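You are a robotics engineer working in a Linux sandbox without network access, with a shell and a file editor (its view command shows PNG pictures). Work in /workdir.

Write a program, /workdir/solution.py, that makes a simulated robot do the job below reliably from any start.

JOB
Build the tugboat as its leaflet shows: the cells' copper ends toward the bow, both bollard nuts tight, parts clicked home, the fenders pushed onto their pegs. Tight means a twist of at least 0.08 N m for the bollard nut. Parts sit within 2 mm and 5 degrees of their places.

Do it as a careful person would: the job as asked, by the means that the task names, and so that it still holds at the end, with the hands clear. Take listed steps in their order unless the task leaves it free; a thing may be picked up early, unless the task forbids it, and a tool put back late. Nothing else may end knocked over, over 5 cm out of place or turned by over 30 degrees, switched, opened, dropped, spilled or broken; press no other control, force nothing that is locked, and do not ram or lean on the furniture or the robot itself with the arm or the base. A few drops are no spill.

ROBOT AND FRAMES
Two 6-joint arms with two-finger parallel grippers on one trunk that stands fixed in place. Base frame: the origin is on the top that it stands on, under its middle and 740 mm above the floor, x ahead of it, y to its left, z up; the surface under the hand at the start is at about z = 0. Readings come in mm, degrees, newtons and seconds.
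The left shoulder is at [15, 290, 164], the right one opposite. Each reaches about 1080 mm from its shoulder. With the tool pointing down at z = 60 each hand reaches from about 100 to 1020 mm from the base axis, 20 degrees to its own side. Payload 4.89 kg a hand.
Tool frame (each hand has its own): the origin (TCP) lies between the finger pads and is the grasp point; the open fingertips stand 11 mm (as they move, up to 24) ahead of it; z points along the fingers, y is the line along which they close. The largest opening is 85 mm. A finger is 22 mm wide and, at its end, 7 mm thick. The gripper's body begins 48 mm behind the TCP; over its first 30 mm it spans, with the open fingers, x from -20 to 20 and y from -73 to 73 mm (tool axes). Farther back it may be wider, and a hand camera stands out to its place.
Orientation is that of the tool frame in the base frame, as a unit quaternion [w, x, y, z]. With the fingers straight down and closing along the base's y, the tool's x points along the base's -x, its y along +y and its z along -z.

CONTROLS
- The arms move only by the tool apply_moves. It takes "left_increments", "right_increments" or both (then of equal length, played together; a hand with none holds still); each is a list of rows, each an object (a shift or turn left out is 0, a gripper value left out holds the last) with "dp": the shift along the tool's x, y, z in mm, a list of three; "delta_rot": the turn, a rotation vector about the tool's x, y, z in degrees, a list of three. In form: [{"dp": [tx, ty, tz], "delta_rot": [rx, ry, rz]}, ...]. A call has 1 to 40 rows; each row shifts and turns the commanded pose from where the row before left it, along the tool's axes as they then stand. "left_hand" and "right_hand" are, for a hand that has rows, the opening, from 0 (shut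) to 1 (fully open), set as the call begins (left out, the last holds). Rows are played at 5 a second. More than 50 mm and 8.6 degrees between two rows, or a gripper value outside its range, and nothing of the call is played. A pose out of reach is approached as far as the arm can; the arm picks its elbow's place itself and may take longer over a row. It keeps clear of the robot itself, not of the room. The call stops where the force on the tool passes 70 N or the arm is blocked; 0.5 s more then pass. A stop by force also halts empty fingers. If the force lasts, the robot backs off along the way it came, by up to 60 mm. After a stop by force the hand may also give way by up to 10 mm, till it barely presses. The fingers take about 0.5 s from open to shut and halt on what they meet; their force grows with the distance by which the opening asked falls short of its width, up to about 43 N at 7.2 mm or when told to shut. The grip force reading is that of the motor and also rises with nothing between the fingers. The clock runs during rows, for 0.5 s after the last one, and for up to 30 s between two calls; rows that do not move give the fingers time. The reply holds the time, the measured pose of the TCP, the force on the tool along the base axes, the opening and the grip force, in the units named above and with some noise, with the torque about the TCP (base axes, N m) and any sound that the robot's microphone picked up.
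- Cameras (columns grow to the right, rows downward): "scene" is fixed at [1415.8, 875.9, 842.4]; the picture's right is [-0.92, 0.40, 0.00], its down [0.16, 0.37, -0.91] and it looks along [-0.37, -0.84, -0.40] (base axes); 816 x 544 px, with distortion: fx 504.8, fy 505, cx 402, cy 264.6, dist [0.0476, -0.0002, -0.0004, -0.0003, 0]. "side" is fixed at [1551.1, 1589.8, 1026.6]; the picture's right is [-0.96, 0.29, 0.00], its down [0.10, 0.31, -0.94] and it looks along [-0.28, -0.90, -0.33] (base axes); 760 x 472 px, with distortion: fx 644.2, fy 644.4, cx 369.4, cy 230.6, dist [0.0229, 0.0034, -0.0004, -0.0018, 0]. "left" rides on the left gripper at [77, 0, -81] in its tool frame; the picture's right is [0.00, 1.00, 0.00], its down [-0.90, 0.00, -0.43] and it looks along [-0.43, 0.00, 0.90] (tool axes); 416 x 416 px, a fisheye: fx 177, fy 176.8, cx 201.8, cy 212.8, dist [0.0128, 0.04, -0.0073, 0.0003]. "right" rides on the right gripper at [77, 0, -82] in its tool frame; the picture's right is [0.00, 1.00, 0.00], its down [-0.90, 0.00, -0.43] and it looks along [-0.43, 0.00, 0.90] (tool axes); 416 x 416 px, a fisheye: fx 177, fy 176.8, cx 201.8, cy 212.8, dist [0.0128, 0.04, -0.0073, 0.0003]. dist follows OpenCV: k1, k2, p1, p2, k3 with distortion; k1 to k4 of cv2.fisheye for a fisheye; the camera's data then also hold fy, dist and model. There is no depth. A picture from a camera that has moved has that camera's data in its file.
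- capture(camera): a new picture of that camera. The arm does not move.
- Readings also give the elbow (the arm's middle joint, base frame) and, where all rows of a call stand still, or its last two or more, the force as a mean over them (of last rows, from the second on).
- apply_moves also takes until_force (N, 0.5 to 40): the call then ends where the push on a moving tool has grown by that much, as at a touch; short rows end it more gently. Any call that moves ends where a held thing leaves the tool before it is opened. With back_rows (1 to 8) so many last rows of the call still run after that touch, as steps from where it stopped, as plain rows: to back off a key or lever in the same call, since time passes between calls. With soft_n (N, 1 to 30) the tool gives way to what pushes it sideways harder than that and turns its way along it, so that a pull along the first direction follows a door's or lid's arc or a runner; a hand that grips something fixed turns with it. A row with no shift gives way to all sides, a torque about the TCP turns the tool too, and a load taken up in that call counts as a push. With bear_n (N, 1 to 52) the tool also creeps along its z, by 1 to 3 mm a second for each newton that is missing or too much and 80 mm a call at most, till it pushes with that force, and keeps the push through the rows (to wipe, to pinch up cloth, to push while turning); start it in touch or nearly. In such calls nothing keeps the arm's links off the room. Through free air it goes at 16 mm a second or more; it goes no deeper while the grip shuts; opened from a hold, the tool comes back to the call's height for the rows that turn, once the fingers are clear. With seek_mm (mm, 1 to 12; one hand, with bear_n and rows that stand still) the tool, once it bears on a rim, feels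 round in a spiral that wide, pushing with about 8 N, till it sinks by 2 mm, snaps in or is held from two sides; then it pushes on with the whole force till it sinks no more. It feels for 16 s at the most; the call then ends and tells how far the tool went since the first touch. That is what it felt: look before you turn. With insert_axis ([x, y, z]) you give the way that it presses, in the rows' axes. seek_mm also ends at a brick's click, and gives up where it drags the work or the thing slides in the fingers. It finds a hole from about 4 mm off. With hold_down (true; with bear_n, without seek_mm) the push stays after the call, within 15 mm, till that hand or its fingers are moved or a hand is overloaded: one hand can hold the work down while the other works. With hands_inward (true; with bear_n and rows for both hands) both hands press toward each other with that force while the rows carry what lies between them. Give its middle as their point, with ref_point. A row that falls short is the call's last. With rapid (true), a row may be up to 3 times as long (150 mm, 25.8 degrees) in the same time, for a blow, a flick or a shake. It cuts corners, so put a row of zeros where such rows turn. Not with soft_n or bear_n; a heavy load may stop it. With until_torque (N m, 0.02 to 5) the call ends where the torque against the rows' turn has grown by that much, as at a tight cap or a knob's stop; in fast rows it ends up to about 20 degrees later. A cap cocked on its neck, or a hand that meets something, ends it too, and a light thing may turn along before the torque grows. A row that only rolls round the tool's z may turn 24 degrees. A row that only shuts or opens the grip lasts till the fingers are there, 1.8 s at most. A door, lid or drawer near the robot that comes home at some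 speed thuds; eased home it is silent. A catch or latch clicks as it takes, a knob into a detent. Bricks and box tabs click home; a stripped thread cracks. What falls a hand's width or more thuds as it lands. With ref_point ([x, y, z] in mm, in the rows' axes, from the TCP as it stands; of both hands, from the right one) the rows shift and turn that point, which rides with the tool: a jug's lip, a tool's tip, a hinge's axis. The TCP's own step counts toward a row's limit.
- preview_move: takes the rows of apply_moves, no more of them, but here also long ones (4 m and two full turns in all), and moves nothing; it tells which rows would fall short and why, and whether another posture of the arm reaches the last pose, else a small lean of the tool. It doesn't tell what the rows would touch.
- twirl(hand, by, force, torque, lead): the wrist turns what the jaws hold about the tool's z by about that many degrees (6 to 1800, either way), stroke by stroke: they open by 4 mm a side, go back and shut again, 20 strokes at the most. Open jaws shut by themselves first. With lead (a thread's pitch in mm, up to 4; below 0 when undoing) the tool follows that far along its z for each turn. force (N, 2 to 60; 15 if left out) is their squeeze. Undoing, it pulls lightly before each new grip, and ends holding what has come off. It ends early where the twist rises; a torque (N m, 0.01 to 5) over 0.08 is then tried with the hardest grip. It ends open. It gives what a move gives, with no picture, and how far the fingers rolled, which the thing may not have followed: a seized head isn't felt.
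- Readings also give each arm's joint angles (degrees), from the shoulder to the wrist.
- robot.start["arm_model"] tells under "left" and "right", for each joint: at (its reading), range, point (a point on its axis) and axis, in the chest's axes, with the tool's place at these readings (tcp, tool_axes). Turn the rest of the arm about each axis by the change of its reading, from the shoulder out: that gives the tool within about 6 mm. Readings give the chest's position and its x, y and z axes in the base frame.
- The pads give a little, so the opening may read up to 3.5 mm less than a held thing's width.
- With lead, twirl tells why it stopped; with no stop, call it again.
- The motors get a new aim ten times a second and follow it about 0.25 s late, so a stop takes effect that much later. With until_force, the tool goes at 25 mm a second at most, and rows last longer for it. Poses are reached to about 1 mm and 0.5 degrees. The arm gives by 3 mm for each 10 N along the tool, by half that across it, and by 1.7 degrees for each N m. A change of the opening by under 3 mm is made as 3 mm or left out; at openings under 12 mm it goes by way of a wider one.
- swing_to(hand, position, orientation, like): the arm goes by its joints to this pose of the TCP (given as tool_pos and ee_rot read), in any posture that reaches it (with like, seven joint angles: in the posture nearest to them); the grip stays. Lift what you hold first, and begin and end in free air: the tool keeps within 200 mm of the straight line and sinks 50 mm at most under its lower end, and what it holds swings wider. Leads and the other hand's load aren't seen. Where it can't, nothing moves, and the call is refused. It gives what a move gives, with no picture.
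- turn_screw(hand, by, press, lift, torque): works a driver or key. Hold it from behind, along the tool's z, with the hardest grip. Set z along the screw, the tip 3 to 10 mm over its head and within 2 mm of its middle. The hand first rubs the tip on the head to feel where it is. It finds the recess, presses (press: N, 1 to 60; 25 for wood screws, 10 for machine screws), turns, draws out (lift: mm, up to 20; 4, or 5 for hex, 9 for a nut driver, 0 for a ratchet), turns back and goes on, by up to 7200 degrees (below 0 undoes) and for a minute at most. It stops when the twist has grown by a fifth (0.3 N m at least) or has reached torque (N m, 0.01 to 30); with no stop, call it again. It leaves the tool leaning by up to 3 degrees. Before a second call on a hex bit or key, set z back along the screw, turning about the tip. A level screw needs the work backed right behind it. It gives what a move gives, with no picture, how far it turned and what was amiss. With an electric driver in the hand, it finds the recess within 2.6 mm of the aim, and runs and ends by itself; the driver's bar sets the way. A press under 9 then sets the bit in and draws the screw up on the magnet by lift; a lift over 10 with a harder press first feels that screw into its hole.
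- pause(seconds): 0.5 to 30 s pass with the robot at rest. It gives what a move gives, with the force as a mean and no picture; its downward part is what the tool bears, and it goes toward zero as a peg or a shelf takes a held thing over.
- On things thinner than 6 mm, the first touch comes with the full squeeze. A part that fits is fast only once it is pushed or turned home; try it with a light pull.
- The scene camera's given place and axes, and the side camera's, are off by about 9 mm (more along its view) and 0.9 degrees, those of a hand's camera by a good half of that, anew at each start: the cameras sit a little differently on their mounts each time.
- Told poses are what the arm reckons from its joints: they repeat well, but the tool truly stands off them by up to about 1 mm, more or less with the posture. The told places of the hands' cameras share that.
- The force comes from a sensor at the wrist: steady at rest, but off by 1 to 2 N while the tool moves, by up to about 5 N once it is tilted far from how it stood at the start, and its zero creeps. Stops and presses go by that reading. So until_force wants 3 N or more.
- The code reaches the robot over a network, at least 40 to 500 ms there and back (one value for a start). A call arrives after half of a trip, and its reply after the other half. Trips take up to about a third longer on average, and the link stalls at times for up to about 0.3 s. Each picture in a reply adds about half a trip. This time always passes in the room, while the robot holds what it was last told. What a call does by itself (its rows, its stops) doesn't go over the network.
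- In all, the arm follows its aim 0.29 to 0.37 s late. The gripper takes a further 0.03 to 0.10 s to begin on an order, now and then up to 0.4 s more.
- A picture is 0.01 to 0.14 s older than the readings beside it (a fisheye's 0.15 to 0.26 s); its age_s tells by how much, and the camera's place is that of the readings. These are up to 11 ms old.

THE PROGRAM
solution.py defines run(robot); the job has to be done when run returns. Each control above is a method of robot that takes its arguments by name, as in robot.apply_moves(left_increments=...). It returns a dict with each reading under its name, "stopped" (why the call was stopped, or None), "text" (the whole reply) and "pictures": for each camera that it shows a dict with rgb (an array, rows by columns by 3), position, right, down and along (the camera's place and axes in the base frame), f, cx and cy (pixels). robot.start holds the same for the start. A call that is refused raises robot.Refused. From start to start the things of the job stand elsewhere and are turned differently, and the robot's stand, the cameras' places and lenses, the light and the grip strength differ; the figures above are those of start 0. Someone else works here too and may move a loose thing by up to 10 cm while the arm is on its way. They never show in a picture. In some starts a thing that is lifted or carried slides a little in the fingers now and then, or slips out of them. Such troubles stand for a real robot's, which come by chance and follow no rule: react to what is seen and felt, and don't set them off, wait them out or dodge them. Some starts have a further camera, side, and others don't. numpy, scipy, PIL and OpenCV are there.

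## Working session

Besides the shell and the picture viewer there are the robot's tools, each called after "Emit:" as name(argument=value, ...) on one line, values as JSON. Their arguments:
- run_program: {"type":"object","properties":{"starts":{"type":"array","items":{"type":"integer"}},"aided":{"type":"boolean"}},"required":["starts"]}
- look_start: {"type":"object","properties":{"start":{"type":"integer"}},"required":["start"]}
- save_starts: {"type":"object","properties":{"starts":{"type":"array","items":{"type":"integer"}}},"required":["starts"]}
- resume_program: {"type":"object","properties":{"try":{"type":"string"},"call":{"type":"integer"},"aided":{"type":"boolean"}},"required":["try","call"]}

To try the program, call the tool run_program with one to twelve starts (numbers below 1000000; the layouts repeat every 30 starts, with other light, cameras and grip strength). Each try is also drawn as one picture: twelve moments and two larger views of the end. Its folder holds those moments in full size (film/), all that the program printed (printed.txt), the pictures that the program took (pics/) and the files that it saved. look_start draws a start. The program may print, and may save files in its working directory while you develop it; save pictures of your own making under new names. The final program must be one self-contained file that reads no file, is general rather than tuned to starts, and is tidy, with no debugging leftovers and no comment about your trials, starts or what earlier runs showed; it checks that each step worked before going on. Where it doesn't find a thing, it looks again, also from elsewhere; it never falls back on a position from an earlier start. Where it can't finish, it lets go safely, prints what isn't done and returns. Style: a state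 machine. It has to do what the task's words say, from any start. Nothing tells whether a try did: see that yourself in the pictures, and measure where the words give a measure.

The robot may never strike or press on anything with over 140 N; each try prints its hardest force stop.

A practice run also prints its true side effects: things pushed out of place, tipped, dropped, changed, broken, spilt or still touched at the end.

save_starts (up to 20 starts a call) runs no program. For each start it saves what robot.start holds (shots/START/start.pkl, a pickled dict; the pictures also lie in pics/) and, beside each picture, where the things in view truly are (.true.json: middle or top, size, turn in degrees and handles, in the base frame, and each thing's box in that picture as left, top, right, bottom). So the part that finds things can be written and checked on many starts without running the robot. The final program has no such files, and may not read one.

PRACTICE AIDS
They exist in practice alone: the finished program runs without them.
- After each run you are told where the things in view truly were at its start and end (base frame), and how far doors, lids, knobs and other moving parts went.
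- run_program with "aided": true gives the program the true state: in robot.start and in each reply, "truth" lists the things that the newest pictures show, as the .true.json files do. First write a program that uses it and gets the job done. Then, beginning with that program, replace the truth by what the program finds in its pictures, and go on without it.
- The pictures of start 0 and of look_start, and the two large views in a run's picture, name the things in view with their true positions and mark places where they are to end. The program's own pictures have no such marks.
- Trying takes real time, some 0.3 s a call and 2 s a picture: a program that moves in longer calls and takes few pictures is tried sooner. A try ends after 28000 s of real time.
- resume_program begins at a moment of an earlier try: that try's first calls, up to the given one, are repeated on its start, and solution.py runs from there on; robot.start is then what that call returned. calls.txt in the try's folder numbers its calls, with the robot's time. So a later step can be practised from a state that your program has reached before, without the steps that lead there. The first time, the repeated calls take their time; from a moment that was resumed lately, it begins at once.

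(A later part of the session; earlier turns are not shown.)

```bash
cd /workdir; cat src/70_plan.py
```

```text
# ---------------------------------------------------------------------------------------------
# Choosing how to hold a part
# ---------------------------------------------------------------------------------------------

STEEPEST = 56.0
DETOUR, TURN_OVER = 14.0, 40.0
OPEN_TO_LEAVE = 6


@dataclass(eq=False)
class Grasp:
    """The tool's pose in a part's frame, the fingers' width on it and before, and its riskiness."""
    tool: np.ndarray
    width: int
    opening: int
    cost: float = 0.0


@functools.lru_cache(maxsize=None)
def grasps(kind):
    found = []
    for (point, axis, width), sign in itertools.product(kind.grips, (1, -1)):
        frame, across = shift(*point), np.roll(axis, 1)
        frame[:3, :3] = np.column_stack([np.cross(sign * axis, across), sign * axis, across])
        by_ends = kind.round and axis is EZ
        for degrees in np.arange(0, 15 if by_ends else 360, 7.5):
            turned = frame @ turn(EY, degrees)
            for depth, aside, spare in itertools.product((3, 4.5, 7, 11), (0, 4, -4, 7, -7), (12, 6)):
                cost = 10 / depth + 0.04 * aside ** 2 + 0.5 * (12 - spare) + 3 * by_ends
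                found.append(Grasp(turned @ shift(aside, 0, depth - tip_lead(width)), width, width + spare, cost))
    return found


def leaning(poses, options, most=STEEPEST):
    """The cost of the tool's lean, for each pose of a part and each grasp."""
    upward = np.array(poses)[:, 2, :3] @ np.array([grasp.tool[:3, 2] for grasp in options]).T
    degrees = np.degrees(np.arccos(np.clip(-upward, -1, 1)))
    return np.where(degrees <= most, 0.05 * degrees + 0.0015 * degrees ** 2, np.inf)


def lowest(poses, options):
    """How high the lowest fingertip corner stands, for each pose of a part and each grasp."""
    tips = np.array([[(x, y * (grasp.width / 2 + 4), tip_lead(grasp.width), 1) for x in (-11, 11) for y in (-1, 1)]
                     for grasp in options])
    return np.einsum("pi,gij,gkj->pgk", np.array(poses)[:, 2], [grasp.tool for grasp in options], tips, optimize=True).min(2)


def lack(room):
    """The cost of having so little room."""
    return np.where(room > -0.5, 1.5 * np.maximum(3 - room, 0) ** 2, np.inf)


def fall(rests, options):
    """From how high a part has to be let go for the fingers to keep off the mat, and the cost."""
    height = np.maximum(3 - lowest(rests, options), 0)
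    return height, np.where(height < 7.5, height, np.inf) + leaning(rests, options)


def detours(seat):
    """Each way to lay a part down, with the cost of the turns that it then still needs."""
    ups = [guise[2, :3] for guise in guises(seat.kind, seat.pose)]
    rests = [resting(seat.kind, down, 0) for down in seat.kind.downs]
    return [(DETOUR + TURN_OVER * round(min(angle(rest[2, :3], up) for up in ups) / 90), guises(seat.kind, rest))
            for rest in rests]


def outlook(seat, pose, floor):
    """For each grasp of a lying part, the least costs of taking it so, of then seating it and of laying it down."""
    options, poses = grasps(seat.kind), guises(seat.kind, pose)
    picks = (leaning(poses, options) + lack(lowest(poses, options) - floor)).min(0)
    direct = leaning(guises(seat.kind, seat.pose), options, seat.lean).min(0)
    later = np.min([cost + fall(rests, options)[1].min(0) for cost, rests in detours(seat)], axis=0)
    return picks + [grasp.cost for grasp in options], direct, later


def sequels(seat, rest):
    """A few unlike grasps that best get a part on from the way that it lies."""
    picks, *onward = outlook(seat, rest, 0)
    costs, found = picks + np.minimum(*onward), {}
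    for index in np.argsort(costs)[:np.count_nonzero(costs < costs.min() + 12)]:
        grasp = grasps(seat.kind)[index]
        found.setdefault(tuple(np.round(2 * grasp.tool[:3, :3]).ravel()), grasp)
    return list(found.values())[:4]


def squeeze(tool, width, opening, way, others):
    """The cost of the room that the hand lacks at a pose and on its way there."""
    room = min(3.0, carry(tool, gripper(width).corners)[:, 2].min())
    for wide, back in ((width, 0), (opening, 0), (opening, 12), (opening, 35)):
        if room > -0.5:
            room = min(room, gap(gripper(wide), shift(*-back * way) @ tool, others, 3))
    return float(lack(room))


class Planner(Shop):
    """Weighs hands, grasps and places against each other."""

    def __init__(self, robot):
        super().__init__(robot)
        self.shunned, self.known_backings = [], {}

    def strain(self, hand, tool):
        """The cost of a pose to an arm. Poses like one that led to trouble cost more."""
        room = self.arm_gap(hand, tool)
        if room < 4:
            return np.inf
        failures = sum(who is hand and np.linalg.norm((tool - old)[:3, 3]) < 30
                       and np.linalg.norm(spin(inverse(old) @ tool)) < 25 for who, old in self.shunned)
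        across = -hand.side * tool[1, 3]
        return max(0.0, 15 - room) + 0.004 * max(0.0, across) + 0.05 * max(0.0, across - 200) + 8 * failures

    def easiest(self, hand, grasp, poses, limit, hindrance, most=STEEPEST):
        """Of some poses of a part, the one at which a hand holds it most easily, with the cost."""
        leans, best = leaning(poses, [grasp], most)[:, 0], (np.inf, None)
        tools = [pose @ grasp.tool for pose in poses]
        costs = [lean + self.strain(hand, tool) if lean < limit else np.inf for lean, tool in zip(leans, tools)]
        for index in np.argsort(costs, kind="stable"):
            if costs[index] >= min(limit, best[0]) - 0.05:
                break
            cost = costs[index] + hindrance(poses[index], tools[index])
            if cost < min(limit, best[0]):
                best = cost, poses[index]
        return best

    def picking(self, hand, grasp, part, limit):
        others = self.others(part)

        def hindrance(pose, tool):
            if gap(gripper(grasp.opening), tool, [part.placed], 2) < 1.5:
                return np.inf
            return squeeze(tool, grasp.width, grasp.opening, way_in(tool), others) + 12 * abs(tool[2, 1])

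        return self.easiest(hand, grasp, guises(part.kind, part.pose), limit, hindrance)

    def seating(self, hand, grasp, seat, others, limit):
        way = self.boat.pose[:3, :3] @ seat.way

        def hindrance(pose, tool):
            cost = squeeze(tool, grasp.width, grasp.width + OPEN_TO_LEAVE, way, others)
            return cost + self.backing(hand, tool, seat)[0] if seat.kind is FENDER and cost < limit else cost

        return self.easiest(hand, grasp, guises(seat.kind, self.boat.pose @ seat.pose), limit, hindrance, seat.lean)

    def backings(self, helper, seat):
        """The poses in which a hand's shut fingers back the peg opposite a fender's, with their costs."""
        key = helper, seat, self.boat.pose.tobytes(), self.fixtures[LEAFLET].pose.tobytes()
        if key not in self.known_backings:
            peg = self.boat.pose @ shift(*seat.pose[:3, 3] * (1, 0, 1) + (PEG_END + 1) * seat.way - EZ)
            tips = gripper(0).corners[gripper(0).corners[:, 2] > tip_lead(0) - 11]
            found = self.known_backings[key] = []
            for tilt, lean, roll in itertools.product((5, 15, 25), (-20, 0, 20, 40), (0, 90, 180, 270)):
                tool = turn(EY, helper.side * lean) @ stance((0, 0, 0), heading(-seat.way), tilt) @ turn(EZ, roll)
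                out = carry(tool, tips) @ seat.way
                pose = peg @ tool @ shift(*-tips[out < out.min() + 0.3].mean(0))
                cost = self.strain(helper, pose) + 0.02 * (tilt + abs(lean))
                if cost < np.inf and gap(gripper(0), pose, self.others(*self.loose), 1) > 0:
                    found.append((cost + float(lack(gap(gripper(0), raised(pose, 25), self.others(), 3))), pose))
            found.sort(key=lambda backing: backing[0])
        return self.known_backings[key]

    def backing(self, hand, tool, seat):
        """The best pose for the other hand to back the boat in while a fender is pushed on, with its cost."""
        best = np.inf, None
        for cost, pose in self.backings(self.other(hand), seat):
            if cost < best[0]:
                room = min(self.apart(hand, tool, pose), self.apart(hand, raised(tool, 30), pose))
                cost += 0.5 * max(0.0, 25 - room)
                best = (cost, pose) if room > 8 and cost < best[0] else best
        return best

    def free_spots(self, hand, near, others):
        """The roomiest places on the mat that a hand gets to easily."""
        ticks = [np.arange(-half - 6, half + 9, 6) for half in MAT_HALF]
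        points = carry(self.fixtures[WORKMAT].pose, list(itertools.product(*ticks, [0.0])))
        free = np.abs(ground(points, others)[0] - MAT_TOP) < 0.7
        room = 6 * cv2.distanceTransform(free.reshape(len(ticks[0]), -1).astype(np.uint8), cv2.DIST_L2, 5).ravel()
        merit, spots = np.minimum(room, 60) - 0.04 * np.linalg.norm(points - near, axis=1), []
        merit[room < 20] = -np.inf
        while len(spots) < 4 and merit.max() > -np.inf:
            spot = points[merit.argmax()]
            merit[np.linalg.norm(points - spot, axis=1) < 45] = -np.inf
            if self.strain(hand, stance(spot + 30 * EZ, 0)) < 1:
                spots.append(spot)
        return spots

    def retaking(self, part, options):
        """The cost of taking a part that has been laid down, with the easiest of some grasps."""
        least = TURN_OVER - DETOUR
        for grasp, hand in itertools.product(options, self.hands):
            least = min(least, self.picking(hand, grasp, part, least)[0])
        return least

    def laying(self, hand, grasp, seat, spots, others, limit, foresee=False):
        """The best place and way to lay a part down, so as to take it anew."""
        def hindrance(pose, tool):
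            if gap(seat.kind.shape, raised(pose, 6), others, 5) < 4.5 or abs(tool[2, 1]) > 0.2:
                return np.inf
            cost = squeeze(tool, grasp.width, grasp.width + OPEN_TO_LEAVE, -EZ, others)
            if foresee and cost < np.inf:
                cost += self.retaking(Thing(seat.kind, raised(pose, -height)), options)
            return cost

        best = np.inf, None
        for cost, rests in sorted(detours(seat), key=lambda detour: detour[0]):
            heights, costs = (column[:, 0] for column in fall(rests, [grasp]))
            height, rest = heights[costs.argmin()], rests[costs.argmin()]
            options = sequels(seat, rest) if foresee else []
            for rank, spot in enumerate(spots):
                extra = cost + height + 0.3 * rank
                if cost + costs.min() + 0.3 * rank < min(limit, best[0]):
                    poses = [shift(*spot + height * EZ) @ turn(EZ, yaw) @ rest for yaw in range(0, 360, 30)]
                    own, pose = self.easiest(hand, grasp, poses, min(limit, best[0]) - extra, hindrance)
                    best = best if pose is None else (extra + own, pose)
        return best

    def choose_grasp(self, part, seat):
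        """The hand, the grasp and the part's matching pose that get it to its seat most easily."""
        options, others = grasps(part.kind), self.others(part)
        around = part.middle + np.insert(circle((0, 0), 12, 8), 2, 0, axis=1)
        floor = min(carry(part.pose, part.kind.shape.corners)[:, 2].min(), ground(around, others)[0].min())
        picks, direct, later = outlook(seat, part.pose, floor)
        spots = {hand: self.free_spots(hand, part.middle, others) for hand in self.hands}
        hands = sorted(self.hands, key=lambda hand: -hand.side * part.middle[1])
        bounds, best, plan = np.concatenate([picks + direct, picks + later]), 150.0, None
        for index in np.argsort(bounds):
            if bounds[index] > best - 0.3:
                break
            grasp, onward = options[index % len(options)], bounds[index] - picks[index % len(options)]
            for hand in hands:
                cost, pose = self.picking(hand, grasp, part, best - grasp.cost - onward)
                left = best - grasp.cost - cost
                if pose is not None:
                    cost += grasp.cost + (self.seating(hand, grasp, seat, others, left) if index < len(options) else
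                                          self.laying(hand, grasp, seat, spots[hand], others, left))[0]
                if cost < best:
                    best, plan = cost, (hand, grasp, pose)
        if plan is None:
            raise Trouble(f"no way to take the {part.kind.name}")
        return plan
```

```bash
cd /workdir; cat src/80_states.py
```

```text
# ---------------------------------------------------------------------------------------------
# The state machine
# ---------------------------------------------------------------------------------------------

MOST_SETBACKS = 16
FIRM_PUSH, HARDEST_PUSH = 30.0, 50.0
NUT_PITCH, NUT_TORQUE = 1.5, 0.14


class Builder(Planner):
    """Each state is a method that does one step, checks it and returns the next state."""

    def __init__(self, robot):
        super().__init__(robot)
        self.todo = list(SEATS)
        self.setbacks = self.surveys = self.presses = self.proud = 0
        self.hand = self.part = self.fitted = self.pushed = self.doubted = self.attempt = None
        self.last_seen = None
        self.wide, self.leaflet_home = [], None
        self.hindered = self.tight = self.inspected = False
        self.resume = self.wake

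    @property
    def seat(self):
        return self.todo[0]

    @property
    def way(self):
        return self.boat.pose[:3, :3] @ self.seat.way

    @property
    def wanted(self):
        return Counter(seat.kind for seat in self.todo)

    def boat_but(self, seats):
        return boat_with([seat for seat in SEATS if seat not in seats])

    def handy(self, point):
        """The hand that gets over a point more easily."""
        return min(self.hands, key=lambda hand: self.strain(hand, stance(point + 55 * EZ, 0))
                   + 0.3 * (hand is not self.hand))

    def close_ups(self, point, back, past, slants=((-80, 22), (0, -10), (80, 22))):
        """Pictures of a place from several sides, taken by the hand that gets there best."""
        hand = self.hand = self.handy(point)
        slants = sorted(slants, reverse=bool(heading(-hand.pose[:2, 0]) > 0))
        views = self.look(hand, [(point, yaw, tilt, (5, 0, back)) for yaw, tilt in slants], past)
        if len(views) < 2:
            views += self.look(hand, [(point, yaw, 0, (60, 0, back + 30)) for yaw in (-45, 45)])
        if len(views) < 2:
            raise Trouble("there is no room to look")
        return views

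    def track_boat(self, views, shape, others):
        """Bring the boat's pose up to date."""
        finds = []
        for reach in (1, 4, 10, 35):
            pose = climb(shape, self.boat.pose, views, reach * np.array([1, 1, 0, 0, 0, 0.6]), others, 3 + reach // 4)
            pose = fit(shape, pose, views, (1, 1, 0.02, 0.01, 0.01, 1), others)
            total, most = scores(shape, pose, views, others=others)
            finds.append((total[0] * (1 - 0.001 * reach), most, pose))
            total, most, pose = max(finds, key=lambda find: find[0])
            if reach >= 10 and total > 0.4 * most:
                self.boat.pose = pose
                return
        raise Strayed("the boat is not where it was")

    def seated_tool(self, back=0.0):
        """Where the tool is when the part in it stands so far short of its seat."""
        return shift(*-back * self.way) @ self.boat.pose @ self.fitted @ self.hand.grasp.tool

    def shortfall(self):
        return float((self.seated_tool() - self.hand.pose)[:3, 3] @ self.way)

    def let_go(self, hand, way=-EZ):
        """Open the fingers a little and draw them away, first back along the way that they came."""
        load, hand.load = hand.load, None
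        self.still(hand, 2, hand.grasp.width + OPEN_TO_LEAVE)
        part = Thing(load.kind, hand.pose @ load.pose)
        if way[2] > -0.5:
            self.go(hand, hand.line(hand.pose, shift(*-16 * way) @ hand.pose, 5))
        self.lift(hand, 30)
        return part

    def slide_leaflet(self, to):
        """Push the leaflet along its length with shut fingers till it stands at some y, and see that it does."""
        leaflet = self.fixtures[LEAFLET]
        for tolerance in (10, 15, 15):
            start, by = leaflet.pose, to - leaflet.pose[1, 3]
            if abs(by) < tolerance:
                return
            hand = self.right if by > 0 else self.left
            tool = shift(-72, hand.side * 210, 130) @ turn(EY, 35) @ stance(
                (0, 0, 0), -90 * hand.side, -10, (-11, 0, tip_lead(0) - 18))
            beside = shift(y=18 * hand.side) @ tool
            self.park(self.other(hand), by)
            self.travel(hand, start @ beside @ shift(z=-60), 0)
            self.feel(hand, start @ beside)
            self.feel(hand, start @ shift(y=by) @ tool, 25)
            leaflet.pose = start @ shift(y=(inverse(start) @ hand.pose - tool)[1, 3])
            for pose in (beside, beside @ shift(z=-60)):
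                self.go(hand, hand.line(hand.pose, leaflet.pose @ pose, 15))
            views = self.look(hand, [((x, leaflet.pose[1, 3] + hand.side * y, 300), 0, -30)
                                     for x, y in ((460, 150), (500, 0))])
            for rough in (1, 1, 0.4):
                leaflet.pose = climb(LEAFLET.shape, leaflet.pose, views, rough * np.array([15, 45, 0, 0, 0, 4]))
        if abs(to - leaflet.pose[1, 3]) > 25:
            raise Trouble("the leaflet does not slide")

    # Getting to know the bench

    def wake(self):
        for hand in self.hands:
            self.go(hand, hand.line(hand.pose, raised(hand.pose, max(340 - hand.pose[2, 3], 1)), 45))
        for hand in sorted(self.hands, key=lambda hand: -hand.side * hand.pose[1, 3]):
            self.travel(hand, stance((500, hand.side * 240, 340), 0), WIDEST)
        return self.find_hull

    def find_hull(self):
        """Find the hull and the things round it roughly, from high up."""
        for x in (0, 60, -50):
            self.wide = []
            for hand in self.hands:
                for place, tilt in (((540 + x, hand.side * 180, 260), 0), ((440 + x, hand.side * 240, 300), -30)):
                    self.travel(hand, stance(place, 0, tilt))
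                    self.wide.append(self.snap(hand))
            pose = find_boat(HULL, Patch(self.wide, (500, 0), (250, 400), []), [])
            if pose is not None:
                self.boat = Thing(HULL, pose)
                self.note_fixtures()
                return self.calibrate
        raise Trouble("the hull is nowhere to be seen")

    def note_fixtures(self):
        for hand in self.hands:
            balance([view for view in self.wide if view.camera is hand.camera], shift(*self.boat.pose[:3, 3] + 62 * EX))
        found = find_fixtures(self.boat.pose, self.wide)[1:]
        self.fixtures = {kind: Thing(kind, pose) for kind, (_, pose) in zip((WORKMAT, BENCHTOP, LEAFLET), found)}

    def calibrate(self):
        """Learn how each camera sits on its hand, from views all round the hull."""
        for hand in self.hands:
            point = self.boat.pose[:3, 3] + 30 * EZ
            views = self.look(hand, [(point, -hand.side * yaw, tilt, seen_at) for yaw, tilt, seen_at in (
                (-80, 0, (30, 0, 85)), (0, 20, (10, 30, 95)), (0, -20, (50, -40, 105)), (90, 0, (0, 0, 80)),
                (80, 10, (80, 40, 95)), (130, -20, (20, -30, 90)), (170, 15, (60, 0, 110)))])
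            if len(views) < 4:
                raise Trouble("there is no room to look at the hull")
            self.boat.pose = calibrate(HULL.shape, self.boat.pose, views)
            if rate(HULL, self.boat.pose, views, [])[1] < 0.5:
                raise Trouble("the views of the hull do not agree")
            self.wide += views[-1:]
        self.note_fixtures()
        self.wide, self.resume = [], self.choose
        return self.survey

    def survey(self):
        """Look the whole bench over for the parts still wanted, each time from other places."""
        mat, views = self.fixtures[WORKMAT].pose, []
        yaw, height, out = ((0, 130, 0), (70, 120, 40), (-70, 150, 80))[self.surveys % 3]
        self.surveys += 1
        for hand in sorted(self.hands, key=lambda hand: abs(hand.pose[1, 3])):
            views += self.look(hand, [((mat[0, 3] + dx * way, mat[1, 3] + hand.side * dy, 0), yaw, 0, (77, 0, height))
                                      for dy, way in ((100, 1), (240, -1), (370 + out, 1)) for dx in (-125, 0, 125)])
        others = self.others(*self.loose)
        patch = Patch(views, mat[:2, 3] + (10, 0), (200 + out, 480 + out), others)
        self.loose = take_stock(self.wanted, patch, mat, others)
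        return self.choose

    def slide_needed(self):
        """How far the leaflet has to go for the arms to get to the next part, or to where it may lie."""
        places = [(thing.middle, 3 if thing.kind is self.seat.kind else 0) for thing in self.loose]
        if not any(weight for _, weight in places):
            places.append((carry(self.fixtures[WORKMAT].pose, (150, 350 * (-1) ** self.surveys, 0)), 3))

        def want(place, by):
            hand = self.left if place[1] > 0 else self.right
            room = max(self.arm_gap(hand, stance(place + 20 * EZ, 0, tilt), slid=by) for tilt in (0, -25))
            return np.clip(18 - room, 0, 60)

        if all(want(place, 0) < 8 for place, weight in places if weight):
            return 0
        slides = [by for by in range(-200, 201, 20) if not by or abs(self.fixtures[LEAFLET].pose[1, 3] + by) < 150]
        return min(slides, key=lambda by: sum((weight + 0.2) * want(place, by) for place, weight in places)
                   + 0.05 * abs(by) + 10 * bool(by))

    def make_room(self):
        """Slide the leaflet out of an arm's way. It is put back at the end."""
        y = self.fixtures[LEAFLET].pose[1, 3]
        self.leaflet_home = y if self.leaflet_home is None else self.leaflet_home
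        self.setbacks, self.hindered = self.setbacks + 1, False
        self.slide_leaflet(y + self.slide_needed())
        return self.choose

    def seek_boat(self):
        """Seek the boat round the place where it was, from high up."""
        hand, (x, y), views = self.hand, self.boat.pose[:2, 3], []
        for dx, dy in ((40, -70), (120, 0), (40, 70)):
            self.travel(hand, stance((x + dx, y + dy, 300), 0))
            views.append(self.snap(hand))
        others = self.others(self.boat)
        pose = find_boat(self.boat.kind, Patch(views, (x, y), (150, 150), others), others)
        if pose is None:
            raise Strayed("the boat is nowhere to be seen")
        self.boat.pose = pose
        return self.route if hand.load else self.resume

    # Taking a part

    def choose(self):
        if not self.todo:
            return None if self.inspected else self.inspect
        parts = [thing for thing in self.loose if thing.kind is self.seat.kind]
        if self.hindered and self.slide_needed():
            return self.make_room
        if not parts:
            self.setbacks, self.hindered = self.setbacks + 2, True
            return self.survey
        self.part = min(parts, key=lambda part: self.strain(self.handy(part.middle), stance(part.middle, 0)))
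        return self.examine

    def examine(self):
        """Look at the part closely, to see what it is and how it lies."""
        part, others = self.part, self.others(self.part)
        views = self.close_ups(part.middle, 28 + 0.9 * part.kind.shape.radius, others)
        open_to = self.wanted - Counter(FENDER for thing in self.loose if thing.kind is FENDER and thing is not part)
        rivals = [kind for group in ALIKE if part.kind in group for kind in group if open_to[kind] or kind is part.kind]
        share, self.part = recognise(rivals, part.middle * (1, 1, 0), views, others)
        self.loose.remove(part)
        if share < self.part.kind.sure:
            self.last_seen = part.middle
            return self.hunt
        self.part.pose = scrutinise(self.part, views, others)
        self.part.pose = level_out(self.part, views, others)
        self.loose = [thing for thing in self.loose if not thing.overlaps(self.part)]
        if self.pushed and self.in_seat(self.part):
            self.proud = 0
            return self.judge
        self.loose.append(self.part)
        return self.pick if self.part.kind is self.seat.kind else self.choose

    def in_seat(self, part):
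        place = Thing(self.seat.kind, self.boat.pose @ self.seat.pose)
        return (part.kind is place.kind and np.linalg.norm(place.middle - part.middle) < 3
                and mismatch(part.kind, place.pose, part.pose) < 12)

    def hunt(self):
        """Seek a part round the place where it was last seen."""
        self.setbacks, self.resume = self.setbacks + 1, self.choose
        hand, others = self.handy(self.last_seen), self.others()
        views = self.look(hand, [((self.last_seen[0] + dx, self.last_seen[1] + dy, 0), 0, 0, (77, 0, 135))
                                 for dx, dy in ((-65, -65), (65, -65), (65, 65), (-65, 65))])
        found = search({self.seat.kind: 1}, Patch(views, self.last_seen[:2], (150, 150), others, 200), others)
        self.loose += found
        if not found:
            return self.choose
        self.part = found[0]
        return self.examine

    def pick(self):
        part, others = self.part, self.others(self.part)
        self.hand, grasp, part.pose = hand, _, _ = self.choose_grasp(part, self.seat)
        shape, tool = part.kind.shape, part.pose @ grasp.tool
        self.attempt = hand, tool
        way = way_in(tool)
        above = carry(part.pose, shape.corners)[:, 2].max() + 10 - carry(tool, gripper(grasp.opening).corners)[:, 2].min()
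        self.park(self.other(hand))
        self.travel(hand, shift(*way * above / way[2]) @ tool, grasp.opening)

        view = self.snap(hand)
        pose = fit(shape, part.pose, [view], (1, 1, 0.02, 0.01, 0.01, 1.5), others)
        checked = self.doubted is not None and np.linalg.norm(self.doubted - part.middle) < 2
        if rate(part.kind, pose, [view], others)[1] > part.kind.sure:
            part.pose, tool = pose, pose @ grasp.tool
        elif not checked and view.sees(part.middle[None], others)[0]:
            self.doubted = part.middle
            return self.examine

        self.settle(hand, shift(*way * (above - 5) / way[2]) @ tool, 0.6)
        if self.feel(hand, tool, 6) and np.linalg.norm((hand.pose - tool)[:3, 3]) > 3:
            raise Trouble(f"the fingers met something over the {part.kind.name}")
        self.settle(hand, tool, 0.6)
        self.still(hand, 2, 0)
        if not -(7 if part.kind is FENDER else 4) < hand.opening - grasp.width < 2.5:
            self.still(hand, 2, grasp.opening)
            raise Trouble(f"the fingers did not close well on the {part.kind.name}")
        held = inverse(grasp.tool)
        middle = carry(held, shape.middle)
        miss = inverse(hand.pose) @ tool
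        step = np.r_[carry(miss, middle) - middle, spin(miss)] * (1, 0, 1, 0, 1, 0)
        self.hold(hand, Thing(part.kind, nudge(held, step, middle)), grasp)
        self.loose.remove(part)
        hand.seen = inverse(hand.pose) @ climb(shape, hand.pose @ hand.load.pose, [self.snap(hand)],
                                               (0.7, 0.7, 0.7, 0, 0, 0), others, 3)
        self.lift(hand, 25)
        return self.route

    def hold(self, hand, load, grasp):
        hand.load, hand.grasp = load, Grasp(inverse(load.pose), grasp.width, grasp.opening)

    def route(self):
        """Take the part to its seat if the hand can set it there as it holds it."""
        cost, pose = self.seating(self.hand, self.hand.grasp, self.seat, self.others(), DETOUR + 2 * TURN_OVER)
        if pose is None or self.place_to_lay(cost)[1] is not None:
            return self.lay_down
        self.fitted = inverse(self.boat.pose) @ pose
        return self.align

    def place_to_lay(self, limit, foresee=False):
        hand, others = self.hand, self.others()
        spots = self.free_spots(hand, hand.pose[:3, 3], others)
        return self.laying(hand, hand.grasp, self.seat, spots, others, limit, foresee)

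    def lay_down(self):
        """Set the part on the mat, turned toward the way that it has to stand."""
        hand, (_, pose) = self.hand, self.place_to_lay(np.inf, foresee=True)
        if pose is None:
            raise Trouble(f"no room to lay the {hand.load.kind.name} down")
        self.setbacks, self.resume = self.setbacks + 1, self.choose
        tool = pose @ hand.grasp.tool
        self.shunned.append((hand, tool))
        self.travel(hand, raised(tool, 20))
        self.feel(hand, raised(tool, -1.5), 3.5)
        self.part = self.let_go(hand)
        self.loose.append(self.part)
        return self.examine

    # Seating it

    def slip(self, view):
        """Bring the part's place in the fingers up to date. Returns how far it has slid."""
        hand, others = self.hand, self.others()
        shape, before, axes = hand.load.kind.shape, view.tool @ hand.seen, view.tool[:3, :3]
        pose = climb(shape, before, [view], (0.3, 0, 3, 0, 4, 0), others, axes=axes)
        (old, most), (new, _) = (scores(shape, place, [view], others=others) for place in (before, pose))
        self.report = (new[0] - old[0]) / most, old[0] / most, (carry(pose, shape.middle) - carry(before, shape.middle)) @ axes, spin(inverse(before) @ pose)
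        if new[0] - old[0] < 0.33 * most:
            pose = before
        view.carried.append((shape, pose))
        hand.seen = inverse(view.tool) @ pose
        self.hold(hand, Thing(hand.load.kind, hand.seen @ inverse(before) @ view.tool @ hand.load.pose), hand.grasp)
        return np.linalg.norm(carry(pose, shape.corners) - carry(before, shape.corners), axis=1).max()

    def align(self):
        """Bring the part over its seat, and see how it lies in the fingers and how the boat stands."""
        hand, seat, views = self.hand, self.seat, []
        aside = 110 * self.boat.pose[:3, 1] * np.sign(self.boat.pose[0, 1]) * (seat.kind is DECK)
        for offset in (aside + 45 * EZ, 0 * EZ):
            self.travel(hand, shift(*offset) @ self.seated_tool(seat.entry + 8))
            views.append(self.snap(hand))
            if self.slip(views[-1]) > 4:
                return self.lay_down
            self.track_boat(views, self.boat.kind.shape, self.others(self.boat))
        self.presses = 0
        return self.insert

    def shove(self, zero, force, **options):
        """Push the part along its way, unless it has clicked. Returns whether it sticks on the rim of its seat."""
        if not self.clicked:
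            self.bear(self.hand, self.way, force, **options)
            self.ease(self.hand, self.way, zero)
        return not self.clicked and self.shortfall() > 0.6 * self.seat.entry

    def insert(self):
        """Push the part in. The other hand backs the boat against a push from the side."""
        hand, seat = self.hand, self.seat
        if seat.kind is FENDER:
            helper, (_, pose) = self.other(hand), self.backing(hand, self.seated_tool(), seat)
            if pose is None:
                raise Trouble("the other hand can't back the boat")
            self.travel(helper, shift(*8 * self.way) @ pose, 0)
            self.settle(helper, pose, 0.6)
        self.settle(hand, self.seated_tool(min(seat.entry + 3, self.shortfall())))
        zero, self.clicked, self.pushed, self.resume = hand.force, False, (hand, hand.load), self.check
        force = {NUT: 5, FENDER: FIRM_PUSH + 8 * self.presses}.get(seat.kind, FIRM_PUSH)
        self.feel(hand, self.seated_tool(-3))
        stuck = self.shove(zero, force) and self.shove(zero, max(force, 8), seek_mm=4)
        if seat.kind not in (NUT, FENDER) and not (stuck and seat.kind is MAST):
            stuck = self.shove(zero, HARDEST_PUSH)
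        if seat.kind is FENDER:
            self.play(helper, helper.line(helper.pose, shift(*12 * self.way) @ helper.pose, 5))
        if stuck:
            self.play(hand, hand.line(hand.pose, shift(*-(seat.entry + 5) * self.way) @ hand.pose, 4))
            raise Trouble(f"the {seat.name} does not go in")
        if seat.kind is NUT:
            return self.start_nut
        self.let_go(hand, self.way)
        return self.check

    def twirl(self, hand, degrees, torque):
        return self.note(self.robot.twirl(hand=hand.name, by=degrees, force=15, torque=torque, lead=NUT_PITCH))

    def start_nut(self):
        self.hand.load, self.tight = None, False
        self.twirl(self.hand, 450, 0.05)
        self.proud = self.shortfall()
        return self.tighten

    def tighten(self):
        """One hand holds the deck down at the far end while the other screws the nut tight."""
        grip = stance(self.seated_tool(self.proud)[:3, 3], 0)
        side = np.sign(grip[1, 3] - self.boat.pose[1, 3])
        hand = next(hand for hand in self.hands if hand.side == side)
        helper = self.other(hand)
        if hand is not self.hand or self.presses:
            self.park(helper)
            self.travel(hand, raised(grip, 25), 32)
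            self.settle(hand, grip)
        self.hand = hand
        place = carry(self.boat.pose, (-79 if self.seat.pose[0, 3] > 0 else 68, 0, DECK_TOP))
        rest = stance(place, 90 * side, 12, (11, 0, tip_lead(0)))
        self.travel(helper, raised(rest, 10), 0)
        self.feel(helper, raised(rest, -4))
        self.bear(helper, -EZ, 10, hold_down=True)
        for _ in range(4):
            stopped = self.twirl(hand, 1080, NUT_TORQUE)
            if stopped:
                break
        self.tight = "torque" in (stopped or "")
        self.lift(hand, 30)
        self.lift(helper, 30)
        return self.check

    def sitting(self, seat, place, views, others):
        """How far a part stands out of its place, or None if it isn't in line with it; and its pose."""
        shape, axes = seat.kind.shape, self.boat.pose[:3, :3]
        lined = climb(shape, place, views, np.r_[3 * np.abs(seat.way), 0, 0, 0], others, 3, axes=axes)
        lined = fit(shape, lined, views, np.r_[0.3 + np.abs(seat.way), 1, 1, 1], others, axes=axes)
        free = fit(shape, climb(shape, lined, views, (1.5, 1.5, 3, 4, 4, 4), others), views, (1, 1, 1, 2, 2, 2), others)
        shares = [total[0] / (most + 10) for total, most in (scores(shape, pose, views, others=others)
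                                                             for pose in (lined, free))]
        offs = [(carry(pose, shape.middle) - carry(place, shape.middle)) @ axes for pose in (lined, free)]
        askew = np.linalg.norm(np.cross(offs[1], seat.way)) > 2.5 or mismatch(seat.kind, free, place) > 12
        self.report = offs, mismatch(seat.kind, free, place), shares
        if max(shares) < 0.12 or askew and shares[1] > shares[0] + 0.1:
            return None, free
        return -offs[0] @ seat.way, lined

    def check(self):
        """See whether the part is home."""
        seat = self.seat
        shape, place = seat.kind.shape, self.boat.pose @ seat.pose
        views = self.close_ups(carry(place, shape.middle), 50 + 0.4 * shape.radius, self.others(), ((-70, 5), (70, 5)))
        self.track_boat(views, self.boat.kind.shape if seat.kind is not DECK else self.boat_but(self.todo[1:]).shape,
                        self.others(self.boat) + [(shape, place)] * (seat.kind is not DECK))
        self.proud, pose = self.sitting(seat, self.boat.pose @ self.fitted, views, self.others())
        self.part = Thing(seat.kind, pose)
        return self.judge

    def judge(self):
        """Tick the part off, or drive it further, or take it up again."""
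        seat = self.seat
        firm = {NUT: self.tight, FENDER: True}.get(seat.kind, self.clicked or self.presses)
        if self.proud is not None and self.proud < 1.6 + 0.7 * self.presses and firm:
            return self.tick_off
        if self.proud is not None and self.presses < 2:
            self.presses += 1
            if seat.kind not in (NUT, FENDER):
                return self.press
            self.hand = self.pushed[0]
            return self.tighten if seat.kind is NUT else self.regrip
        self.setbacks, self.resume = self.setbacks + 1, self.choose
        self.loose.append(self.part)
        return self.examine

    def regrip(self):
        """Take hold of the part again, to push it further."""
        hand, load = self.pushed
        self.park(self.other(hand))
        self.travel(hand, self.seated_tool(self.proud + 16), hand.grasp.opening)
        self.settle(hand, self.seated_tool(self.proud))
        self.still(hand, 2, 0)
        hand.load = load
        return self.insert

    def press(self):
        """Push the part home with the fingertips: shut, or astride the top of the mast."""
        hand, seat = self.hand, self.seat
        place, opening = self.boat.pose @ seat.pose, 8 * (seat.kind is MAST)
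        middle, top = carry(place, seat.kind.shape.middle), carry(place, seat.kind.shape.corners)[:, 2].max()
        tool = stance(middle, 90 * -hand.side, 0, (0, 0, tip_lead(opening)))
        self.travel(hand, raised(tool, top - middle[2] + seat.entry + 3), opening)
        if not self.feel(hand, tool):
            raise Trouble(f"the fingers did not meet the {seat.name}")
        self.bear(hand, -EZ, HARDEST_PUSH, 10)
        self.lift(hand, 30)
        return self.check

    def tick_off(self):
        self.todo.pop(0)
        self.boat.kind = self.boat_but(self.todo)
        self.setbacks, self.shunned, self.pushed, self.hindered, self.resume = 0, [], None, False, self.choose
        return self.choose

    def inspect(self):
        """Look the finished boat over from all sides. An outer part that is gone has to be fitted again."""
        point = self.boat.pose[:3, 3] + 70 * EZ
        views = self.close_ups(point, 135, (), ((-90, 0), (0, 0), (90, 0), (170, 0)))
        self.track_boat(views, self.boat.kind.shape, self.others(self.boat))
        for seat in SEATS:
            if seat.kind in (NUT, WINCH, RING, MAST, FENDER):
                others = self.others(self.boat) + [(self.boat_but([seat]).shape, self.boat.pose)]
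                total, most = scores(seat.kind.shape, self.boat.pose @ seat.pose, views, others=others)
                self.todo += [seat] * bool(total[0] < -0.1 * most - 5)
        self.boat.kind, self.inspected = self.boat_but(self.todo), True
        return self.choose

    # When things go wrong, and the end

    def recover(self):
        """Draw the hands up out of whatever they met, and take the step up again."""
        self.shunned += [self.attempt] if self.attempt else []
        self.attempt = None
        for hand in self.hands:
            if hand.pose[2, 3] < 200:
                self.lift(hand, 40)
        return self.lay_down if self.hand and self.hand.load else self.resume

    def after(self, trouble):
        """The state that follows a step that went wrong."""
        self.setbacks, self.hindered = self.setbacks + 1, not isinstance(trouble, (Slipped, Strayed))
        if isinstance(trouble, Slipped):
            self.last_seen = carry(self.hand.pose, self.hand.load.middle)
            self.hand.load, self.resume = None, self.check if self.resume == self.check else self.hunt
        return self.seek_boat if isinstance(trouble, Strayed) else self.recover

    def set_down(self):
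        """Lower what is still held onto a free place of the mat, or else where the hand is."""
        hand = self.hand
        if hand and hand.load:
            try:
                self.lay_down()
            except Trouble:
                self.feel(hand, raised(hand.pose, -hand.pose[2, 3]))
                hand.load = None
                self.still(hand, 2, hand.opening + OPEN_TO_LEAVE)
                self.lift(hand, 60)

    def put_leaflet_back(self):
        if self.leaflet_home is not None:
            self.slide_leaflet(self.leaflet_home)

    def withdraw(self):
        for hand in self.hands:
            self.park(hand)


def run(robot):
    builder = Builder(robot)
    state = builder.wake
    while state and builder.setbacks <= MOST_SETBACKS:
        try:
            state = state()
        except (Trouble, robot.Refused) as trouble:
            state = builder.after(trouble)
    for state in (builder.set_down, builder.put_leaflet_back, builder.withdraw):
        try:
            state()
        except (Trouble, robot.Refused) as trouble:
            print(f"Not done ({state.__name__}): {trouble}.")
    if builder.todo:
        print("Not fitted:", ", ".join(seat.name for seat in builder.todo))
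```

```bash
cd /workdir; cat src/50_arm.py src/60_shop.py
```

```text
# ---------------------------------------------------------------------------------------------
# The arms
# ---------------------------------------------------------------------------------------------

UPPER_ARM, FOREARM, WRIST_LINK, WRIST_BACK, SIDESTEP = 425.0, 392.0, 100.0, 242.0, 134.0
GIVE = 0.27
DOWN = turn(EY, 180)
HAND_BALLS = np.array([(0, 0, -190, 42), (0, 0, -150, 42), (0, 0, -110, 45), (75, 0, -102, 28),
                       (-40, 0, -100, 27), (0, 40, -75, 36), (0, -40, -75, 36), (0, 0, -10, 40)], float)


class Trouble(Exception):
    """A step did not go as it should."""


class Slipped(Trouble):
    """A hand has lost what it held."""


class Strayed(Trouble):
    """The boat is not where it was."""


def stance(point, yaw, tilt=0.0, seen_at=(0, 0, 0)):
    """A pose of the tool that has a point at a place of its own frame. Tilt lowers the camera."""
    return shift(*point) @ turn(EZ, yaw) @ turn(EY, -tilt) @ DOWN @ shift(*-np.array(seen_at, float))


def slant(tool):
    return angle(tool[:3, 2], -EZ)


def way_in(tool):
    """The steepest way down that keeps to the plane of the pads."""
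    return unit(tool[2, 1] * tool[:3, 1] - EZ)


def gap(shape, pose, others, limit):
    """How far a placed shape is from other (shape, pose) pairs, if that is under the limit."""
    least, corners = limit, carry(pose, shape.corners)
    low, high = corners.min(0) - limit, corners.max(0) + limit
    for other, place in others:
        theirs = carry(place, other.corners)
        if (theirs.min(0) < high).all() and (theirs.max(0) > low).all():
            points = carry(inverse(pose) @ place, other.cloud)
            near = ((points > shape.corners.min(0) - limit) & (points < shape.corners.max(0) + limit)).all(1)
            least = min(least, shape.distance(points[near]).min(initial=limit))
            near = ((corners > theirs.min(0) - limit) & (corners < theirs.max(0) + limit)).all(1)
            least = min(least, other.distance(carry(inverse(place), corners[near])).min(initial=limit))
    return least


class Hand:
    """One arm with its gripper and camera, and its latest readings."""

    def __init__(self, name, side, start):
        self.name, self.side, self.camera = name, side, Camera()
        self.base = np.add(start["arm_model"][name]["point"][0], start["chest position"])
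        self.load = self.grasp = self.seen = None
        self.read(start)

    def read(self, reply):
        w, *xyz = reply[f"{self.name}_ee_rot"]
        self.pose = shift(*reply[f"{self.name}_tool_pos"])
        self.pose[:3, :3] = Rotation.from_quat([*xyz, w]).as_matrix()
        self.opening = reply[f"{self.name}_grip_width"]
        self.force = np.array(reply[f"{self.name}_contact_force"])

    def posture(self, tool, spare=8.0):
        """The wrist's roll and balls that cover the arm at a pose, or None where it has no reach to spare."""
        wrist = tool[:3, 3] - WRIST_BACK * tool[:3, 2] - self.base
        if np.hypot(*wrist[:2]) < 2 * SIDESTEP:
            return None
        swing = np.arctan2(wrist[1], wrist[0]) + self.side * np.arcsin(SIDESTEP / np.hypot(*wrist[:2]))
        ahead, left = np.array([np.cos(swing), np.sin(swing), 0]), np.array([-np.sin(swing), np.cos(swing), 0])
        link = np.cross(tool[:3, 2], left)
        knuckle = wrist - WRIST_LINK * unit(link)
        reach = np.hypot(knuckle @ ahead, knuckle[2])
        if np.linalg.norm(link) < 0.45 or not 200 < reach < UPPER_ARM + FOREARM - spare:
            return None
        lift = np.arctan2(knuckle[2], knuckle @ ahead) + np.arccos(
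            (reach ** 2 + UPPER_ARM ** 2 - FOREARM ** 2) / (2 * reach * UPPER_ARM))
        elbow, inward = UPPER_ARM * (np.cos(lift) * ahead + np.sin(lift) * EZ), -self.side * SIDESTEP * left
        limbs = ((0.7 * inward, 1.18 * inward, 66, 3), (1.03 * inward, 1.03 * inward + elbow, 66, 18),
                 (1.1 * inward + elbow, elbow, 58, 3), (elbow, knuckle - inward, 40, 10),
                 (knuckle - 1.1 * inward, knuckle + 0.1 * inward, 48, 5),
                 (1.1 * knuckle - 0.1 * wrist, 1.1 * wrist - 0.1 * knuckle, 47, 4))
        balls = [np.linspace([*(self.base + a), r], [*(self.base + b), r], n) for a, b, r, n in limbs]
        balls.append(np.column_stack([carry(tool, HAND_BALLS[:, :3]), HAND_BALLS[:, 3]]))
        return heading([-tool[:3, 0] @ link, -tool[:3, 1] @ link]), np.concatenate(balls)

    def line(self, start, goal, step, turning=8.0):
        """Poses on the straight way between two, rolled the way that the wrist's range allows."""
        swing = unit(np.cross(start[:3, 2], goal[:3, 2])) * angle(start[:3, 2], goal[:3, 2])
        twist = spin(inverse(turn(swing, 1) @ start) @ goal)[2]

        def at(share):
            pose = turn(swing, share) @ start @ turn(EZ, twist * share)
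            pose[:3, 3] = start[:3, 3] + share * (goal - start)[:3, 3]
            return pose

        rolls = [posture[0] for posture in map(self.posture, map(at, np.linspace(0, 1, 5))) if posture]
        if rolls:
            twist += np.unwrap(rolls, period=360)[-1] - rolls[-1]
        count = max(np.linalg.norm((goal - start)[:3, 3]) / step, np.hypot(np.linalg.norm(swing), twist) / turning)
        return [at(share) for share in np.linspace(0, 1, int(count) + 2)[1:]]


class Body:
    """The robot's moves, and the room that they need."""

    def __init__(self, robot):
        self.robot = robot
        self.left, self.right = Hand("left", 1, robot.start), Hand("right", -1, robot.start)
        self.hands = self.left, self.right
        self.clicked = False

    def other(self, hand):
        return self.right if hand is self.left else self.left

    def note(self, reply):
        for hand in self.hands:
            hand.read(reply)
        self.clicked |= any(sound in str(reply.get("heard")) for sound in ("snap", "click"))
        for hand in self.hands:
            if hand.load and ("left the tool" in (reply["stopped"] or "") or hand.opening < 0.7 * hand.grasp.width):
                raise Slipped(f"the {hand.load.kind.name} slipped out of the fingers")
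        return reply["stopped"]

    def play(self, hand, path, opening=None, **options):
        """Lead a hand through poses. Returns why it was stopped, or None."""
        steps = [inverse(a) @ b for a, b in zip([hand.pose] + path, path)]
        rows = [{"dp": np.round(s[:3, 3], 4).tolist(), "delta_rot": np.round(spin(s), 4).tolist()} for s in steps]
        if opening is not None:
            options[f"{hand.name}_hand"] = float(np.clip(opening / WIDEST, 0, 1))
        for first in range(0, len(rows), 40):
            options[f"{hand.name}_increments"] = rows[first:first + 40]
            stopped = self.note(self.robot.apply_moves(**options))
            if stopped:
                return stopped
        return None

    def still(self, hand, rows=1, opening=None, **options):
        return self.play(hand, [hand.pose] * rows, opening, **options)

    def go(self, hand, path, opening=None):
        stopped = self.play(hand, path + path[-1:], opening)
        if stopped or np.linalg.norm((hand.pose - path[-1])[:3, 3]) > 20:
            raise Trouble(stopped or f"the {hand.name} hand fell short")

    def settle(self, hand, goal, within=0.3):
        """Get to a nearby pose as exactly as the arm can."""
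        for _ in range(4):
            if np.linalg.norm((hand.pose - goal)[:3, 3]) < within and abs(spin(inverse(goal) @ hand.pose)).max() < 0.4:
                break
            self.go(hand, hand.line(hand.pose, goal, 15))

    def lift(self, hand, by):
        """Draw a hand straight up, also from where it bears on something."""
        goal = raised(hand.pose, by)
        for _ in range(2):
            if goal[2, 3] - hand.pose[2, 3] > 3:
                self.play(hand, hand.line(hand.pose, goal, 8) + [goal])

    def feel(self, hand, goal, force=4.0):
        """Go slowly toward a pose. Returns whether something was met on the way."""
        return bool(self.play(hand, hand.line(hand.pose, goal, 4, 2), until_force=force))

    def bear(self, hand, way, force, rows=7, **options):
        """Push a way with a force."""
        axis = np.round(way @ hand.pose[:3, :3], 4).tolist()
        return self.still(hand, rows, bear_n=force, insert_axis=axis, **options)

    def ease(self, hand, way, zero):
        """Take a push off again, so that the arm doesn't spring when the fingers open."""
        for _ in range(3):
            push = (zero - hand.force) @ way
            if push > 6:
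                goal = shift(*-GIVE * push * way) @ hand.pose
                self.play(hand, hand.line(hand.pose, goal, 4) + [goal])

    def snap(self, hand):
        picture = self.robot.capture(camera=hand.name)["pictures"][hand.name]
        return View(picture, hand.camera, hand.pose, hand.opening)

# ---------------------------------------------------------------------------------------------
# What is known to be on the bench, and getting about over it
# ---------------------------------------------------------------------------------------------

CRUISE = 62.0
LENS = (77, 0, -81)


def from_board(points):
    """How far points of the leaflet's frame are from its board."""
    local = carry(turn(EY, 30), points - (-77.5, 0, 135))
    return np.linalg.norm(np.maximum(np.abs(local) - (3, 210, 150), 0), axis=1)


class Shop(Body):
    """The robot among the things that it has seen."""

    def __init__(self, robot):
        super().__init__(robot)
        self.boat = None
        self.fixtures = {}
        self.loose = []

    def others(self, *without):
        things = [self.boat, *self.fixtures.values(), *self.loose]
        return [thing.placed for thing in things if thing and thing not in without]

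    def arm_gap(self, hand, tool, caution=1.0, slid=0.0):
        """How far the arm, but for the fingers, keeps from the leaflet slid so far. Minus infinity out of reach."""
        posture = hand.posture(tool, 10 + 35 * caution)
        if posture is None or abs(posture[0]) > 175 - 10 * caution:
            return -np.inf
        if LEAFLET not in self.fixtures:
            return np.inf
        centres, radii = posture[1][:, :3], posture[1][:, 3]
        arm = slice(-len(HAND_BALLS))
        by_boat = np.linalg.norm((centres - self.boat.pose[:3, 3])[:, :2], axis=1) < 120
        if (centres[:, 2] - radii < np.where(by_boat, self.boat.kind.shape.corners[:, 2].max() + 25, 60))[arm].any():
            return -np.inf
        return (from_board(carry(inverse(self.fixtures[LEAFLET].pose), centres) - slid * EY) - radii)[:-1].min()

    def apart(self, hand, tool, theirs):
        """How far the arms keep from each other with their tools at these poses."""
        postures = hand.posture(tool), self.other(hand).posture(theirs)
        if None in postures:
            return np.inf
        (_, a), (_, b) = postures
        return (cdist(a[:, :3], b[:, :3]) - a[:, 3:] - b[:, 3]).min()

    def free_way(self, hand, start, goal, opening):
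        """The corners of a way up, across and down to a pose, no higher than it has to be, or None."""
        shapes = [(gripper(round(opening)), np.eye(4))] + ([hand.load.placed] if hand.load else [])
        floor, others = CRUISE * (np.linalg.norm((goal - start)[:2, 3]) > 70), self.others()
        allowed = min(5.0, *(self.arm_gap(hand, tool, 0) - 3 for tool in (start, goal)))

        def clear(tool):
            return (self.arm_gap(hand, tool, 0.1) > allowed and self.apart(hand, tool, self.other(hand).pose) > 8
                    and all(carry(tool @ place, shape.corners)[:, 2].min() > floor
                            and gap(shape, tool @ place, others, 14) > 12 for shape, place in shapes))

        for level in min(start[2, 3], goal[2, 3]) + np.arange(0, 450, 15):
            up, over = (raised(pose, max(level - pose[2, 3], 0)) for pose in (start, goal))
            if clear(up) and clear(over) and all(map(clear, hand.line(up, over, 30))):
                return [up, over, goal]
        return None

    def travel(self, hand, goal, opening=None):
        """Go to a pose by a free way, if need be by way of the hand's own side of the bench."""
        wide = hand.opening if opening is None else opening
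        ways = [self.free_way(hand, hand.pose, goal, wide)]
        if None in ways:
            via = stance((470, hand.side * 220, 300), 0)
            ways = [self.free_way(hand, hand.pose, via, wide), self.free_way(hand, via, goal, wide)]
        if None in ways:
            raise Trouble(f"no free way for the {hand.name} hand")
        step = 30 if hand.load else 45
        for up, over, end in ways:
            if up[2, 3] > hand.pose[2, 3] + 1:
                self.go(hand, hand.line(hand.pose, up, step))
            down = [over] + hand.line(over, end, step) if over[2, 3] > end[2, 3] + 1 else []
            self.go(hand, hand.line(hand.pose, over, step) + down, opening)

    def park(self, hand, slid=0.0):
        """Take a hand out of the way, as far to its own side as the leaflet allows, also when slid so far."""
        homes = [stance((x, hand.side * y, z), 0) for x, y, z in (
            (480, 500, 300), (500, 440, 380), (520, 390, 460), (540, 350, 520), (520, 310, 540))]
        home = max(homes, key=lambda home: min(self.arm_gap(hand, home), self.arm_gap(hand, home, slid=slid), 25))
        if np.linalg.norm((hand.pose - home)[:3, 3]) > 10:
            self.travel(hand, home)

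    def vantage(self, hand, point, tool, others):
        """A pose to look at a point from: the one given, or that leant or raised to where there is room."""
        leans = [turn(EZ, 0)] + [turn(axis, by) for by in (10, 20, 30)
                                 for axis in (-EY, hand.side * EX, unit(hand.side * EX - EY))]
        for height, lean in itertools.product((0, 30, 70), leans):
            leant = shift(*point + height * EZ) @ lean @ shift(*-point) @ tool
            eye = carry(leant, LENS)
            if self.arm_gap(hand, leant) > 8 and gap(gripper(WIDEST), leant, self.others(), 14) > 12 and (
                    sight(eye, unit(point - eye)[None], others)[0][0] > np.linalg.norm(point - eye) - 8):
                return leant
        return None

    def look(self, hand, aims, past=()):
        """Pictures from such poses as there is room for, with a free sight past some things.

        An aim holds the arguments of stance.
        """
        self.park(self.other(hand))
        views = []
        for aim in aims:
            tool = self.vantage(hand, np.array(aim[0], float), stance(*aim), past)
            if tool is not None:
                self.travel(hand, tool, WIDEST)
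                views.append(self.snap(hand))
        return views
```

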